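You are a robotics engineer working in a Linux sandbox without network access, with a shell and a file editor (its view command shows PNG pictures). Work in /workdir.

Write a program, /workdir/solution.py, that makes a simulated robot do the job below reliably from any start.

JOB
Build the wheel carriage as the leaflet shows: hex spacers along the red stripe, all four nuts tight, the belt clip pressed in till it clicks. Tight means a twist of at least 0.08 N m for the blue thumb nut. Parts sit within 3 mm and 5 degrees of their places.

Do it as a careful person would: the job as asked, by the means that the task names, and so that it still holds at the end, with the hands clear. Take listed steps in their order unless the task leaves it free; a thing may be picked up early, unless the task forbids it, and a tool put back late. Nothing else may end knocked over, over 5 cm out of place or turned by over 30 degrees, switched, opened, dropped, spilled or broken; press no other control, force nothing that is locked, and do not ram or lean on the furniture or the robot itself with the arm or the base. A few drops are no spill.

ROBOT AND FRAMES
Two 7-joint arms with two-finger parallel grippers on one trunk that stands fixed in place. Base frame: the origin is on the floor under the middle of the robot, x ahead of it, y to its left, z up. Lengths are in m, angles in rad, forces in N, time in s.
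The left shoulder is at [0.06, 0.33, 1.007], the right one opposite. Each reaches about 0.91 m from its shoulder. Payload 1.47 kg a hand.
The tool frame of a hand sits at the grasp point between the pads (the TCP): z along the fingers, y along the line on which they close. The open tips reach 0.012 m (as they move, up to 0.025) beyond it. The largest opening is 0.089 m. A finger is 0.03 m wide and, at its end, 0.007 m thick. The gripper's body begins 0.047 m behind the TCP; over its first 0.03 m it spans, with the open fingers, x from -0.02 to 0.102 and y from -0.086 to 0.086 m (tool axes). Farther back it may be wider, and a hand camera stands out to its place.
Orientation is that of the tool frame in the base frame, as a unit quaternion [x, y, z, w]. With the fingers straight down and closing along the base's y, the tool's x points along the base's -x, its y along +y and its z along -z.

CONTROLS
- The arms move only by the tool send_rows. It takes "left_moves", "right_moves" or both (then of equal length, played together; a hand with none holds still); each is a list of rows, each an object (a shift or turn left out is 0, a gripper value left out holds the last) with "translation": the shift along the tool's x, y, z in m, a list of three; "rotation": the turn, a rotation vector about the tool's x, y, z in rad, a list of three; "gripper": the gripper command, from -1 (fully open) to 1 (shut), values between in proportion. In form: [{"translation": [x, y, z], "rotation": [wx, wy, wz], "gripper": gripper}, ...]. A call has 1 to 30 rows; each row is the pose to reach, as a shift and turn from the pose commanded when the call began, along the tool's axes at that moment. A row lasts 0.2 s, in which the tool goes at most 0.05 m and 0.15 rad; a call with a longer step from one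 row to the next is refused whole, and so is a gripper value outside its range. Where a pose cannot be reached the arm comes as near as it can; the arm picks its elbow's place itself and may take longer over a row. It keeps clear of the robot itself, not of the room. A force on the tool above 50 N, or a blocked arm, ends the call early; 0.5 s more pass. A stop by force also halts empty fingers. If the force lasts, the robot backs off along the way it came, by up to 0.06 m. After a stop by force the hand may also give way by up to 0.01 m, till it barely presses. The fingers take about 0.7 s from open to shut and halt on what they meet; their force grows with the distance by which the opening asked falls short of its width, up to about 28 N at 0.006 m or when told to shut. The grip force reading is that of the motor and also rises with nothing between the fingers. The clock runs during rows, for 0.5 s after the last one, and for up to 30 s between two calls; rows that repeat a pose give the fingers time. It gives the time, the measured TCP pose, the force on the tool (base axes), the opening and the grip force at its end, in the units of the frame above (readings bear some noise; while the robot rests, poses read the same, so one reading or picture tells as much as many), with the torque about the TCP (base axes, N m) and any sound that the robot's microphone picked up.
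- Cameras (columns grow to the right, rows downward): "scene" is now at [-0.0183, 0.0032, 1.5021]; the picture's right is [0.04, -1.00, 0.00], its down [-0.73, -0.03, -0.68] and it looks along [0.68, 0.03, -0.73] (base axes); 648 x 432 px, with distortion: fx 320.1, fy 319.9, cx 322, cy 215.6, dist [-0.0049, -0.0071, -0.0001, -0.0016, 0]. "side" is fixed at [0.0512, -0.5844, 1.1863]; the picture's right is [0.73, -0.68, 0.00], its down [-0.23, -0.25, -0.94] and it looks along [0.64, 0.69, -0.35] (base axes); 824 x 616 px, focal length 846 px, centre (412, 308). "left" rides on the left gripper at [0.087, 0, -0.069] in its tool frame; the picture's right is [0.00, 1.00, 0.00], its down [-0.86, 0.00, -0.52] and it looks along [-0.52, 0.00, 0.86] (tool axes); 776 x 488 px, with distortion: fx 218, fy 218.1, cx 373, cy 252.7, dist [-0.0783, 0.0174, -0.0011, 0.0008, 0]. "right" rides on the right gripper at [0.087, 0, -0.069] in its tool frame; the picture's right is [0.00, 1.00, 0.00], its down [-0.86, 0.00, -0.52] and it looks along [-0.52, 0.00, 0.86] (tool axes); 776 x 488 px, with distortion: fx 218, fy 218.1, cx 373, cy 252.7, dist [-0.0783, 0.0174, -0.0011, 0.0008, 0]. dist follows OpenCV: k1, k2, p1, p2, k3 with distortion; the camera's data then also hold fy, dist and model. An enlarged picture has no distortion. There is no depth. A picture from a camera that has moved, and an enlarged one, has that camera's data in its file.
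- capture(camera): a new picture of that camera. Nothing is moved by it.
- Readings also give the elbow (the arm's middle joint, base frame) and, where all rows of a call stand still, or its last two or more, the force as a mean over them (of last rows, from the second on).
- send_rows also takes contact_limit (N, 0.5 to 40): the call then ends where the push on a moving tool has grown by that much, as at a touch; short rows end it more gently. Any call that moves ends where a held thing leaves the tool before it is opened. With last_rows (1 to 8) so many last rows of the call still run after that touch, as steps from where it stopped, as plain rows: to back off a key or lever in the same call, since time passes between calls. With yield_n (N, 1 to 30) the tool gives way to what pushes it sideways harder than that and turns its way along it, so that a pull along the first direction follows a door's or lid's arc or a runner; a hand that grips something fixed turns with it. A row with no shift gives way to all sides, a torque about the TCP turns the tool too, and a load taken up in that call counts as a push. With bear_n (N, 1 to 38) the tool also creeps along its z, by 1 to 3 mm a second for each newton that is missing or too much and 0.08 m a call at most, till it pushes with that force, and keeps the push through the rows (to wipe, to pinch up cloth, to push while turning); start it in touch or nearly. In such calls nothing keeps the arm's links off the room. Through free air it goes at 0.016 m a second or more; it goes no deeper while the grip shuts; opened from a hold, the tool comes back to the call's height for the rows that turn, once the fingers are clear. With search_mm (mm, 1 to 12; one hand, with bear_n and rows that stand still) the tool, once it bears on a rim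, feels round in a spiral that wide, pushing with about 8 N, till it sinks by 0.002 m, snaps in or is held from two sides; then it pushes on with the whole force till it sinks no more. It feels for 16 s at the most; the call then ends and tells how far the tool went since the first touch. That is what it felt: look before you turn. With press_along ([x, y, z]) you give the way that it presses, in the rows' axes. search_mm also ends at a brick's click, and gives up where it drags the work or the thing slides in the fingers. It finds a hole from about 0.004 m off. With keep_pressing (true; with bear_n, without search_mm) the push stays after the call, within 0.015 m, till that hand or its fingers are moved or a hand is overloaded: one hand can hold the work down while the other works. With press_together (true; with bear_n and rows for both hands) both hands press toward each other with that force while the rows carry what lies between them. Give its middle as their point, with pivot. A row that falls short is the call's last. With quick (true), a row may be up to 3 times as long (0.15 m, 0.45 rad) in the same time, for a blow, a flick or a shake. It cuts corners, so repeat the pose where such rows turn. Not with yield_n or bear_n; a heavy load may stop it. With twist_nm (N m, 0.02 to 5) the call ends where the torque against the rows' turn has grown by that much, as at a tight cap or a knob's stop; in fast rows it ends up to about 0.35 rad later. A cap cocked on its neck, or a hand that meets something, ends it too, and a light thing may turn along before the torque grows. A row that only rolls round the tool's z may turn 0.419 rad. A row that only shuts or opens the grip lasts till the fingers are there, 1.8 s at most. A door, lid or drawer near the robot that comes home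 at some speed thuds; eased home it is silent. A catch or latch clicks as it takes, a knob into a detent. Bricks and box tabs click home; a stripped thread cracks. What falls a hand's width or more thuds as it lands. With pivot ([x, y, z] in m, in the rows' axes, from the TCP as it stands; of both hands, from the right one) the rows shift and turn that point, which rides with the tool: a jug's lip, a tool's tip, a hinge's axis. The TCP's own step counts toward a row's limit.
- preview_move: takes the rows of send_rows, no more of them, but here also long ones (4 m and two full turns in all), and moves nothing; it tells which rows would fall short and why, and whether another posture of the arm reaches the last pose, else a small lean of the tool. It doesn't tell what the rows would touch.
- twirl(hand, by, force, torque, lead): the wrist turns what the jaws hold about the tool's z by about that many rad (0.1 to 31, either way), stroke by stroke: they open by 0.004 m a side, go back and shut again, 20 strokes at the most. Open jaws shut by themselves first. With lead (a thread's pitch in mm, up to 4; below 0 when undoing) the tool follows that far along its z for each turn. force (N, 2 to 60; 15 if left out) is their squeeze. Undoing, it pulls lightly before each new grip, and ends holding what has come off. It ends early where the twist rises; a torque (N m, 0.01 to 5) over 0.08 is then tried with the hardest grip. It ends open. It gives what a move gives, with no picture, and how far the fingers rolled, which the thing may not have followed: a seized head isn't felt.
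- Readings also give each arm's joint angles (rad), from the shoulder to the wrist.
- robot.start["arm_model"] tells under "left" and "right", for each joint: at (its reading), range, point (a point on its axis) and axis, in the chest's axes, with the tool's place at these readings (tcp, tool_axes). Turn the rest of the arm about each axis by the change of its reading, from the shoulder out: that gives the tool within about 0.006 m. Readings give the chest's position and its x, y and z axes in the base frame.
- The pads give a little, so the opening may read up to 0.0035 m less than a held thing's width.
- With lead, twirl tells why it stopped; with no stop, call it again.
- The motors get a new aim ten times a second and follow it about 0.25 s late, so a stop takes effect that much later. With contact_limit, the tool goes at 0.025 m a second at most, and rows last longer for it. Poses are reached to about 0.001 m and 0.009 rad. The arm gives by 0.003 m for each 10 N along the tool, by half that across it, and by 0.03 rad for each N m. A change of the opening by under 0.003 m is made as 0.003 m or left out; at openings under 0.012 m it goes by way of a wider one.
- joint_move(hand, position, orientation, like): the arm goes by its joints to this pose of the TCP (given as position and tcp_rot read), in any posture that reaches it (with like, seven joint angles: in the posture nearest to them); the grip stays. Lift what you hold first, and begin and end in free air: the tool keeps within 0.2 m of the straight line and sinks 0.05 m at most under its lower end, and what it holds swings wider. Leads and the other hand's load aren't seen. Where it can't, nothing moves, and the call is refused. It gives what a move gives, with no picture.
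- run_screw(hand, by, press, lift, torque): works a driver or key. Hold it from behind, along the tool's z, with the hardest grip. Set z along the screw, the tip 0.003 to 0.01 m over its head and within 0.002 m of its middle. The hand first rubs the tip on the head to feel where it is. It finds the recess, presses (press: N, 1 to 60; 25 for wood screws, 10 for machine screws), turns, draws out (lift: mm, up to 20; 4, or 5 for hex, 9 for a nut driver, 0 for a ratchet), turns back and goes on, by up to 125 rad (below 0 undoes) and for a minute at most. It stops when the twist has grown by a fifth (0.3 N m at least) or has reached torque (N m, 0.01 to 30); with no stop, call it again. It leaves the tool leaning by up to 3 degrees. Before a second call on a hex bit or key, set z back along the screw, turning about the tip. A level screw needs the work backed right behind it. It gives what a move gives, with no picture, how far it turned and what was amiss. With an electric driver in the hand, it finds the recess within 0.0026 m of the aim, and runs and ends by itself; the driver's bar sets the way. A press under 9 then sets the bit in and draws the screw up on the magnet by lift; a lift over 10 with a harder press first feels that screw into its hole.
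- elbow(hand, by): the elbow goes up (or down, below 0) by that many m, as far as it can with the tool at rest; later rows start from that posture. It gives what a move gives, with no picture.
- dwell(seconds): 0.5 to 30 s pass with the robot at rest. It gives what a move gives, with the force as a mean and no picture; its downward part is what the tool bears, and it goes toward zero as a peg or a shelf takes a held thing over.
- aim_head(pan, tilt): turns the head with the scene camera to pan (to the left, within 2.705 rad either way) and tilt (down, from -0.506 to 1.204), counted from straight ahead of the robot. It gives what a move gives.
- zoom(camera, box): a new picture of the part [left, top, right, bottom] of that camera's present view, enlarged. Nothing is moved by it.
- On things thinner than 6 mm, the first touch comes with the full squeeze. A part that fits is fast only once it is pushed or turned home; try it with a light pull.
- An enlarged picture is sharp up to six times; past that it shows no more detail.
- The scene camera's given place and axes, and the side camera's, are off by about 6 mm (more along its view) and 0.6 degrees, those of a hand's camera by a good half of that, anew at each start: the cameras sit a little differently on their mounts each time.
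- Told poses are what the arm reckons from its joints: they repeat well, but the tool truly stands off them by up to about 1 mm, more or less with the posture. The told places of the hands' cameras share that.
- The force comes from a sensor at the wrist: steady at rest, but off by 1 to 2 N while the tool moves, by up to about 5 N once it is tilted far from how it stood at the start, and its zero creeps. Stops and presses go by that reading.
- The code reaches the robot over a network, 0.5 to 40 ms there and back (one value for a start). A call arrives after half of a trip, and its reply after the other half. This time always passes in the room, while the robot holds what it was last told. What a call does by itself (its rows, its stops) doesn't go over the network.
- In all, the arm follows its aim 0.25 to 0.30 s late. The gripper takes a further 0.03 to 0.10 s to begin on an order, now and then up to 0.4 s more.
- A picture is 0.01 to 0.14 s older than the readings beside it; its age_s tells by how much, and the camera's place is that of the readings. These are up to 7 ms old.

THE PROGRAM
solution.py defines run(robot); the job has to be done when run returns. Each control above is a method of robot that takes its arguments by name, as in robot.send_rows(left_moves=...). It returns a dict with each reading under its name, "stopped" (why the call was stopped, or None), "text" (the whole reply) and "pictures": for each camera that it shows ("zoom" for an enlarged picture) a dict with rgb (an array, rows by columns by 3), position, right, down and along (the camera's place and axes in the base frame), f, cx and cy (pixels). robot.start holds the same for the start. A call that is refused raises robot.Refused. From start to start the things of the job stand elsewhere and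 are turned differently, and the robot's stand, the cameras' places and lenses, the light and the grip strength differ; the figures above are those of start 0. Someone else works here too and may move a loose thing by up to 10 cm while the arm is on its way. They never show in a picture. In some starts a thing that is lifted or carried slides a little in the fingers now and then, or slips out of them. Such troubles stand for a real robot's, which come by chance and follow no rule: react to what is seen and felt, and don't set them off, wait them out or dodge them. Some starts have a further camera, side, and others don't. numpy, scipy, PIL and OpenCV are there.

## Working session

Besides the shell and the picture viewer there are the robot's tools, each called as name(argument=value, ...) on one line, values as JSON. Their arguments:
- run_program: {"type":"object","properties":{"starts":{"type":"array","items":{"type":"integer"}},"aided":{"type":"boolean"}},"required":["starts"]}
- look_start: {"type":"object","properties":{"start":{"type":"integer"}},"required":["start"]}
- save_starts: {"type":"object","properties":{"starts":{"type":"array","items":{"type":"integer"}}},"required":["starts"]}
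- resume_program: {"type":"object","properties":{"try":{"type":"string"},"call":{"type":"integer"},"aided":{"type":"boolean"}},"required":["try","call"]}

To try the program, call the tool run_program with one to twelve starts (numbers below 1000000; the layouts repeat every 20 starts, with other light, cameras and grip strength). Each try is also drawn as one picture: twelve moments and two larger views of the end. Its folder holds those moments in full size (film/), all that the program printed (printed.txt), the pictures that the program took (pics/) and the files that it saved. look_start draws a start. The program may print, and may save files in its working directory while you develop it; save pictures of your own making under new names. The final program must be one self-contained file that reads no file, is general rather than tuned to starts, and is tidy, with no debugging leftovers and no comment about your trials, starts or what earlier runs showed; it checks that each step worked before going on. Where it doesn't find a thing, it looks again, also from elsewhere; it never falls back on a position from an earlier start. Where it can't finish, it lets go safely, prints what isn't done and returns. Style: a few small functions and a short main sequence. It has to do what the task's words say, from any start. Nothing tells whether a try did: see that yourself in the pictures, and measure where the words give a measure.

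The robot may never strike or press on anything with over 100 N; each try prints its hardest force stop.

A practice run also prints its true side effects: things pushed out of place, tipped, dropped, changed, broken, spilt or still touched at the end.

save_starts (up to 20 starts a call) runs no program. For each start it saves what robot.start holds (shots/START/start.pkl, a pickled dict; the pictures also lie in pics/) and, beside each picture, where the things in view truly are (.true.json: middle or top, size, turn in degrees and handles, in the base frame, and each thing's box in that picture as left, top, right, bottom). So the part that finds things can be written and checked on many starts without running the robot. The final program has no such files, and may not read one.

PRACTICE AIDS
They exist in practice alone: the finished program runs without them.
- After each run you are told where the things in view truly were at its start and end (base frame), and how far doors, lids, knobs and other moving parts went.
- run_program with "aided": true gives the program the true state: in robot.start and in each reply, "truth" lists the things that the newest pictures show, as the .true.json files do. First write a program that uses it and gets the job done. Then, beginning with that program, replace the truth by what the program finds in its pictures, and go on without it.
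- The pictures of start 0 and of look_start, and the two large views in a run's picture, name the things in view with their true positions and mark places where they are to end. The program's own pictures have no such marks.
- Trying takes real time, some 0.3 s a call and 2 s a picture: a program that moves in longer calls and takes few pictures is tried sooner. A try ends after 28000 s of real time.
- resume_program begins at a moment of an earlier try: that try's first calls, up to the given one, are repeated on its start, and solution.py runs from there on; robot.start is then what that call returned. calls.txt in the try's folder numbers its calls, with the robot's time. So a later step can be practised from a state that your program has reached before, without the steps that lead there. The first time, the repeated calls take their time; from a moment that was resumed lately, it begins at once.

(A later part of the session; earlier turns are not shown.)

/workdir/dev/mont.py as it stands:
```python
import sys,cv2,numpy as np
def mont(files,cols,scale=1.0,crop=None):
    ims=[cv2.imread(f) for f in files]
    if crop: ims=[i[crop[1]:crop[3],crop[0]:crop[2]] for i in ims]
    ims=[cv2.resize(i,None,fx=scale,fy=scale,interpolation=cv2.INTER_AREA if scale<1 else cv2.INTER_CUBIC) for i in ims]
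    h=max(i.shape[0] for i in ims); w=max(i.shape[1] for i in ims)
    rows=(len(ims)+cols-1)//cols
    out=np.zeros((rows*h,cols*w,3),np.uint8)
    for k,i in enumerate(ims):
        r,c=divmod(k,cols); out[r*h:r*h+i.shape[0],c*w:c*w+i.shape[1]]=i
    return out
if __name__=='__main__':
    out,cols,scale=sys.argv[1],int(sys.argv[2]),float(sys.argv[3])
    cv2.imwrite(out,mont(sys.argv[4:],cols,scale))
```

View /workdir/dev/m_side.png

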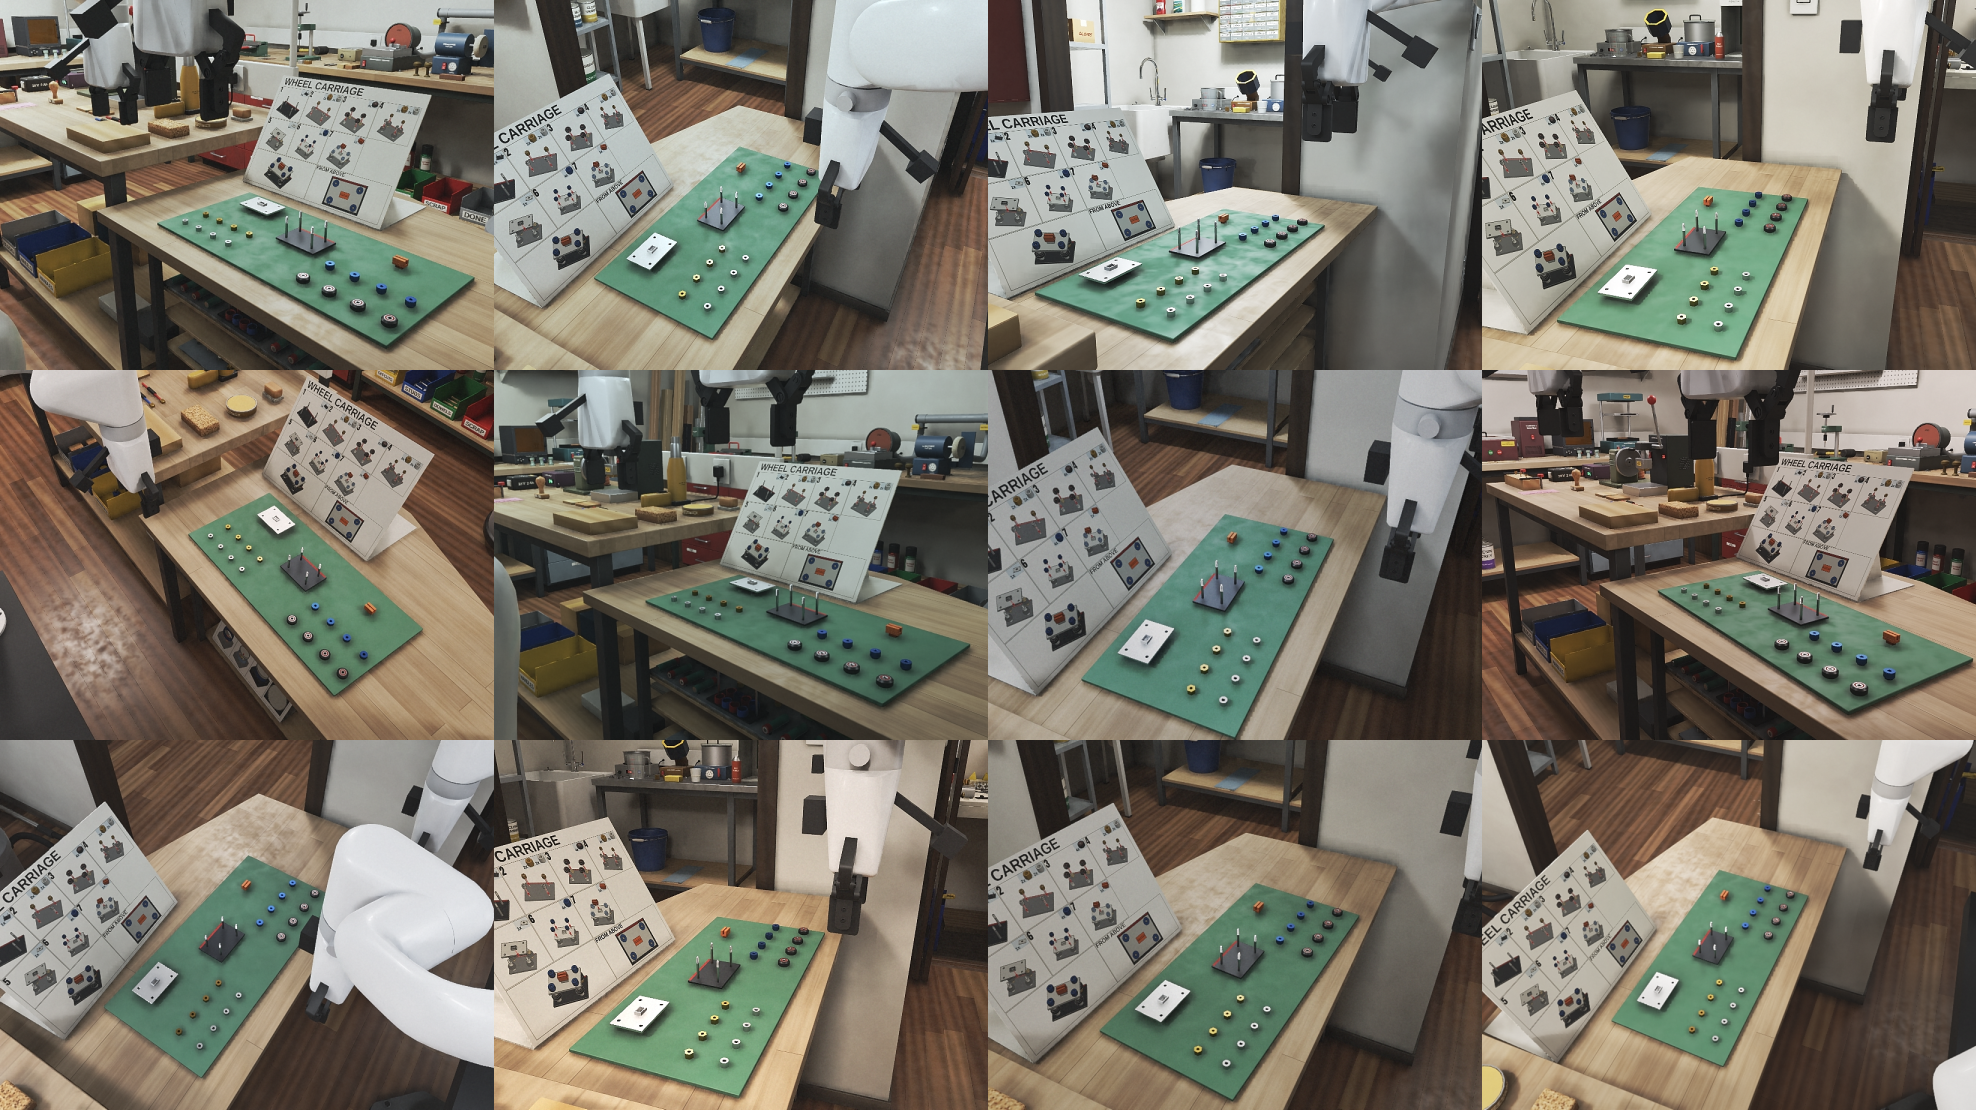

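View /workdir/dev/m_scene.png

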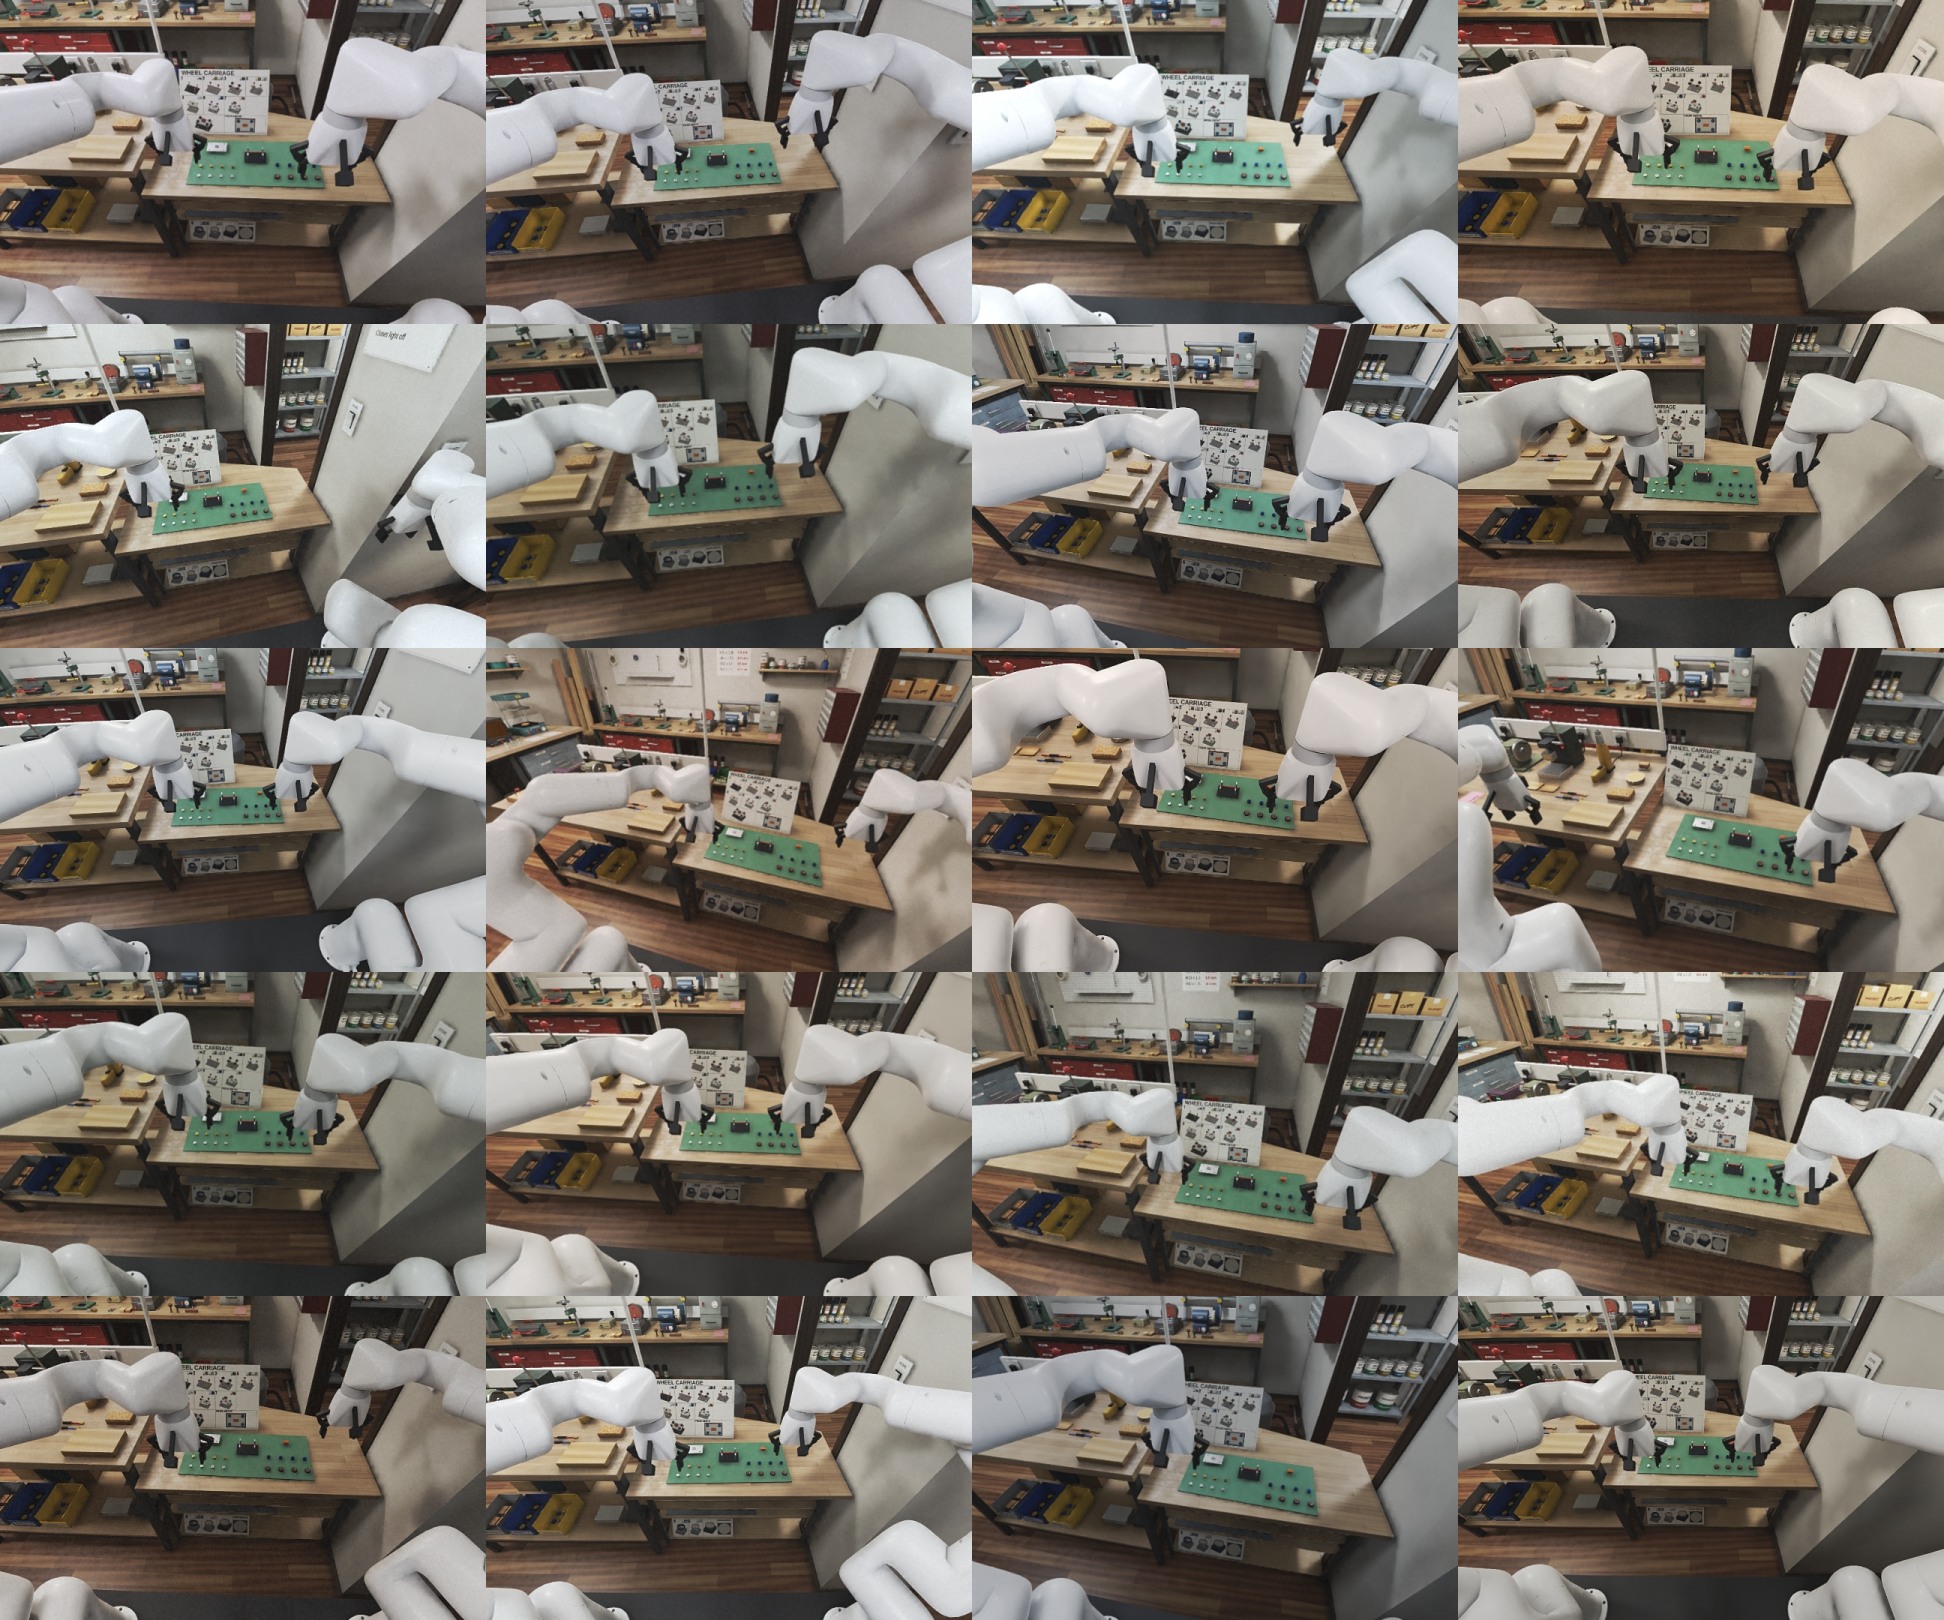

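```bash
cd /workdir; cat > solution.py <<'E'
def run(robot):
    print([m for m in dir(robot) if not m.startswith('_')])
    r = robot.zoom(camera='side', box=[400,120,730,380])
    print(r['text']); print({k:(v if k!='rgb' else v.shape) for k,v in r['pictures']['zoom'].items()}); print(r['pictures'].keys())
    for box in ([450,140,620,230],[560,150,730,260],[430,190,620,290],[410,240,630,360],[450,340,570,430],[390,315,490,375],[630,405,710,460],[490,420,620,510],[320,350,440,420]):
        r = robot.zoom(camera='side', box=box)
    r = robot.zoom(camera='scene', box=[230,85,370,185])
    print(r['text']); print({k:(v if k!='rgb' else v.shape) for k,v in r['pictures']['zoom'].items()})
    print(r.get('truth'))
E
```

```text
(no output)
```

run_program(starts=[0], aided=true)

```text
start 0: the program ran to its end; ended at 0 s after 11 calls; force stops 0; side effects: none; picture: runs/002_start0/film.png
truly, at the start (base frame, m): carriage base plate middle [0.735, -0.012, 0.774], turned -90.0 degrees; round spacer middle [0.62, 0.082, 0.752], turned -90.0 degrees; round spacer middle [0.619, 0.174, 0.752], turned -90.0 degrees; black guide wheel middle [0.625, -0.103, 0.753], turned -90.0 degrees; round spacer middle [0.619, 0.128, 0.752], turned -90.0 degrees; round spacer middle [0.619, 0.22, 0.752], turned -90.0 degrees; black guide wheel middle [0.625, -0.158, 0.753], turned -90.0 degrees; brass hex spacer middle [0.675, 0.082, 0.752], turned -90.0 degrees; brass hex spacer middle [0.674, 0.174, 0.752], turned -90.0 degrees; black guide wheel middle [0.625, -0.213, 0.753], turned -90.0 degrees; brass hex spacer middle [0.674, 0.128, 0.752], turned -90.0 degrees; brass hex spacer middle [0.674, 0.22, 0.752], turned -90.0 degrees; black guide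 wheel middle [0.625, -0.268, 0.753], turned -90.0 degrees; carriage top plate middle [0.789, 0.163, 0.762], turned -90.0 degrees; blue thumb nut middle [0.69, -0.108, 0.754], turned -90.0 degrees; blue thumb nut middle [0.69, -0.16, 0.754], turned -90.0 degrees
truly, at the end (base frame, m): carriage base plate middle [0.735, -0.012, 0.774], turned -90.0 degrees; round spacer middle [0.62, 0.082, 0.752], turned -90.0 degrees; round spacer middle [0.619, 0.174, 0.752], turned -90.0 degrees; black guide wheel middle [0.625, -0.103, 0.753], turned -90.0 degrees; round spacer middle [0.619, 0.128, 0.752], turned -90.0 degrees; round spacer middle [0.619, 0.22, 0.752], turned -90.0 degrees; black guide wheel middle [0.625, -0.158, 0.753], turned -90.0 degrees; brass hex spacer middle [0.675, 0.082, 0.752], turned -90.0 degrees; brass hex spacer middle [0.674, 0.174, 0.752], turned -90.0 degrees; black guide wheel middle [0.625, -0.213, 0.753], turned -90.0 degrees; brass hex spacer middle [0.674, 0.128, 0.752], turned -90.0 degrees; brass hex spacer middle [0.674, 0.22, 0.752], turned -90.0 degrees; black guide wheel middle [0.625, -0.268, 0.753], turned -90.0 degrees; carriage top plate middle [0.789, 0.163, 0.762], turned -90.0 degrees; blue thumb nut middle [0.69, -0.108, 0.754], turned -90.0 degrees; blue thumb nut middle [0.69, -0.16, 0.754], turned -90.0 degrees
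6835]), 'along': array([ 0.683 ,  0.0261, -0.73  ]), 'f': 1392.4, 'cx': 419.2, 'cy': 569.2, 'age_s': 0.042, 'rgb': (436, 648, 3)}
[{'name': 'carriage base plate', 'centre': [0.735, -0.012, 0.774], 'size': [0.096, 0.068, 0.052], 'yaw': -90.0, 'tilt': 0, 'foot_top_z': [0.748, 0.8]}, {'name': 'round spacer', 'centre': [0.62, 0.082, 0.752], 'size': [0.012, 0.012, 0.009], 'yaw': -90.0, 'tilt': 0, 'foot_top_z': [0.748, 0.757]}, {'name': 'round spacer', 'centre': [0.619, 0.174, 0.752], 'size': [0.012, 0.012, 0.009], 'yaw': -90.0, 'tilt': 0, 'foot_top_z': [0.748, 0.757]}, {'name': 'black guide wheel', 'centre': [0.625, -0.103, 0.753], 'size': [0.024, 0.024, 0.011], 'yaw': -90.0, 'tilt': 0, 'foot_top_z': [0.748, 0.759]}, {'name': 'round spacer', 'centre': [0.619, 0.128, 0.752], 'size': [0.012, 0.012, 0.009], 'yaw': -90.0, 'tilt': 0, 'foot_top_z': [0.748, 0.757]}, {'name': 'round spacer', 'centre': [0.619, 0.22, 0.752], 'size': [0.012, 0.012, 0.009], 'yaw': -90.0, 'tilt': 0, 'foot_top_z': [0.748, 0.757]}, {'name': 'black guide wheel', 'centre': [0.625, -0.158, 0.753], 'size': [0.024, 0.024, 0.011], 'yaw': -90.0, 'tilt': 0, 'foot_top_z': [0.748, 0.759]}, {'name': 'brass hex spacer', 'centre': [0.675, 0.082, 0.752], 'size': [0.012, 0.014, 0.009], 'yaw': -90.0, 'tilt': 0, 'foot_top_z': [0.748, 0.757]}, {'name': 'brass hex spacer', 'centre': [0.674, 0.174, 0.752], 'size': [0.012, 0.014, 0.009], 'yaw': -90.0, 'tilt': 0, 'foot_top_z': [0.748, 0.757]}, {'name': 'black guide wheel', 'centre': [0.625, -0.213, 0.753], 'size': [0.024, 0.024, 0.011], 'yaw': -90.0, 'tilt': 0, 'foot_top_z': [0.748, 0.759]}, {'name': 'brass hex spacer', 'centre': [0.674, 0.128, 0.752], 'size': [0.012, 0.014, 0.009], 'yaw': -90.0, 'tilt': 0, 'foot_top_z': [0.748, 0.757]}, {'name': 'brass hex spacer', 'centre': [0.674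, 0.22, 0.752], 'size': [0.012, 0.014, 0.009], 'yaw': -90.0, 'tilt': 0, 'foot_top_z': [0.748, 0.757]}, {'name': 'black guide wheel', 'centre': [0.625, -0.268, 0.753], 'size': [0.024, 0.024, 0.011], 'yaw': -90.0, 'tilt': 0, 'foot_top_z': [0.748, 0.759]}, {'name': 'carriage top plate', 'centre': [0.789, 0.163, 0.762], 'size': [0.088, 0.058, 0.01], 'yaw': -90.0, 'tilt': 0, 'foot_top_z': [0.757, 0.767]}, {'name': 'blue thumb nut', 'centre': [0.69, -0.108, 0.754], 'size': [0.016, 0.016, 0.012], 'yaw': -90.0, 'tilt': 0, 'foot_top_z': [0.748, 0.76]}, {'name': 'blue thumb nut', 'centre': [0.69, -0.16, 0.754], 'size': [0.016, 0.016, 0.012], 'yaw': -90.0, 'tilt': 0, 'foot_top_z': [0.748, 0.76]}]
```

```bash
cd /workdir; ls -R runs/002_start0; cat runs/002_start0/printed.txt | cut -c1-600; cat runs/002_start0/calls.txt
```

```text
runs/002_start0:
calls.txt
film
film.png
pics
printed.txt
solution.py

runs/002_start0/film:
00_0s.png
01_0s.png
02_0s.png
03_0s.png
04_0s.png
05_0s.png
06_0s.png
07_0s.png
08_0s.png
09_0s.png
10_0s.png
11_0s.png

runs/002_start0/pics:
000_left.json
000_left.png
000_right.json
000_right.png
000_scene.json
000_scene.png
000_side.json
000_side.png
001_zoom.json
001_zoom.png
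002_zoom.json
002_zoom.png
003_zoom.json
003_zoom.png
004_zoom.json
004_zoom.png
005_zoom.json
005_zoom.png
006_zoom.json
006_zoom.png
007_zoom.json
007_zoom.png
008_zoom.json
008_zoom.png
009_zoom.json
009_zoom.png
010_zoom.json
010_zoom.png
011_zoom.json
011_zoom.png
['Refused', 'start']
2.37 times; it has an f, cx and cy of its own
{'position': array([ 0.0512, -0.5844,  1.1863]), 'right': array([ 0.7341, -0.679 ,  0.    ]), 'down': array([-0.2346, -0.2536, -0.9384]), 'along': array([ 0.6372,  0.6889, -0.3455]), 'f': 2004.9, 'cx': 49.5, 'cy': 445.4, 'age_s': 0.045, 'rgb': (616, 824, 3)}
dict_keys(['zoom'])
4.35 times; it has an f, cx and cy of its own
{'position': array([-0.0183,  0.0032,  1.5021]), 'right': array([ 0.0382, -0.9993,  0.    ]), 'down': array([-0.7295, -0.0279, -0.6835]), 'along': array([ 0.683 ,  0.0261, -0.73  ]), 'f': 1392.4, 'cx': 419.2, 'cy': 569.2, 'age_s': 0.042, 'rgb': (436, 648, 3)}
[{'name': 'carriage base plate', 'centre': [0.735, -0.012, 0.774], 'size': [0.096, 0.068, 0.052], 'yaw': -90.0, 'tilt': 0, 'foot_top_z': [0.748, 0.8]}, {'name': 'round spacer', 'centre': [0.62, 0.082, 0.752], 'size': [0.012, 0.012, 0.009], 'yaw': -90.0, 'tilt': 0, 'foot_top_z': [0.748, 0.757]}, {'name': 'round spacer', 'centre': [0.619, 0.174, 0.752], 'size': [0.012, 0.012, 0.009], 'yaw': -90.0, 'tilt': 0, 'foot_top_z': [0.748, 0.757]}, {'name': 'black guide wheel', 'centre': [0.625, -0.103, 0.753], 'size': [0.024, 0.024, 0.011], 'yaw': -90.0, 'tilt': 0, 'foot_top_z': [0.748, 0.759]}, {'name':
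1 0.1 s zoom
2 0.1 s zoom
3 0.1 s zoom
4 0.1 s zoom
5 0.1 s zoom
6 0.2 s zoom
7 0.2 s zoom
8 0.2 s zoom
9 0.2 s zoom
10 0.3 s zoom
11 0.3 s zoom
```

View /workdir/runs/002_start0/pics/001_zoom.png

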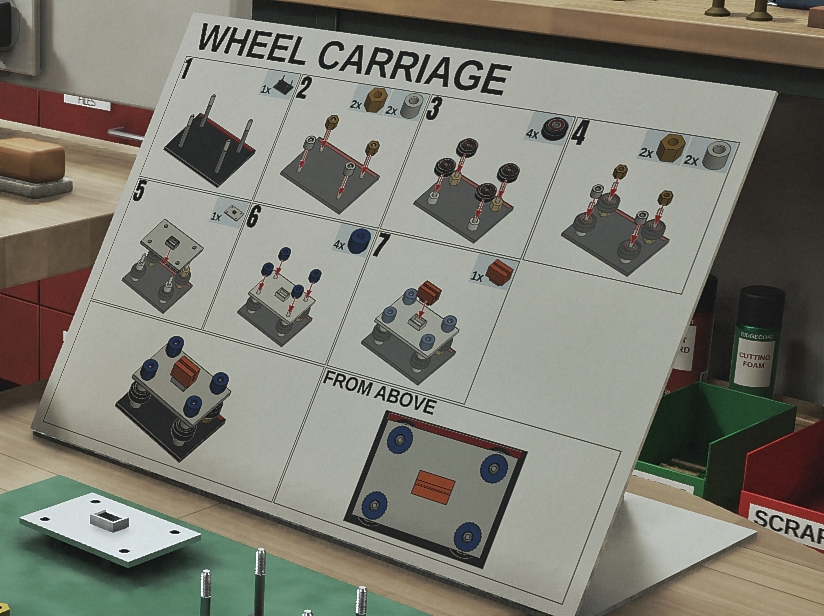

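```bash
cd /workdir; P=runs/002_start0/pics; python3 dev/mont.py dev/m.png 2 1 $P/00{2,3,4,5}_zoom.png; python3 dev/mont.py dev/m2.png 2 1 $P/00{6,7,8,9}_zoom.png $P/01{0,1}_zoom.png
```

```text
(no output)
```

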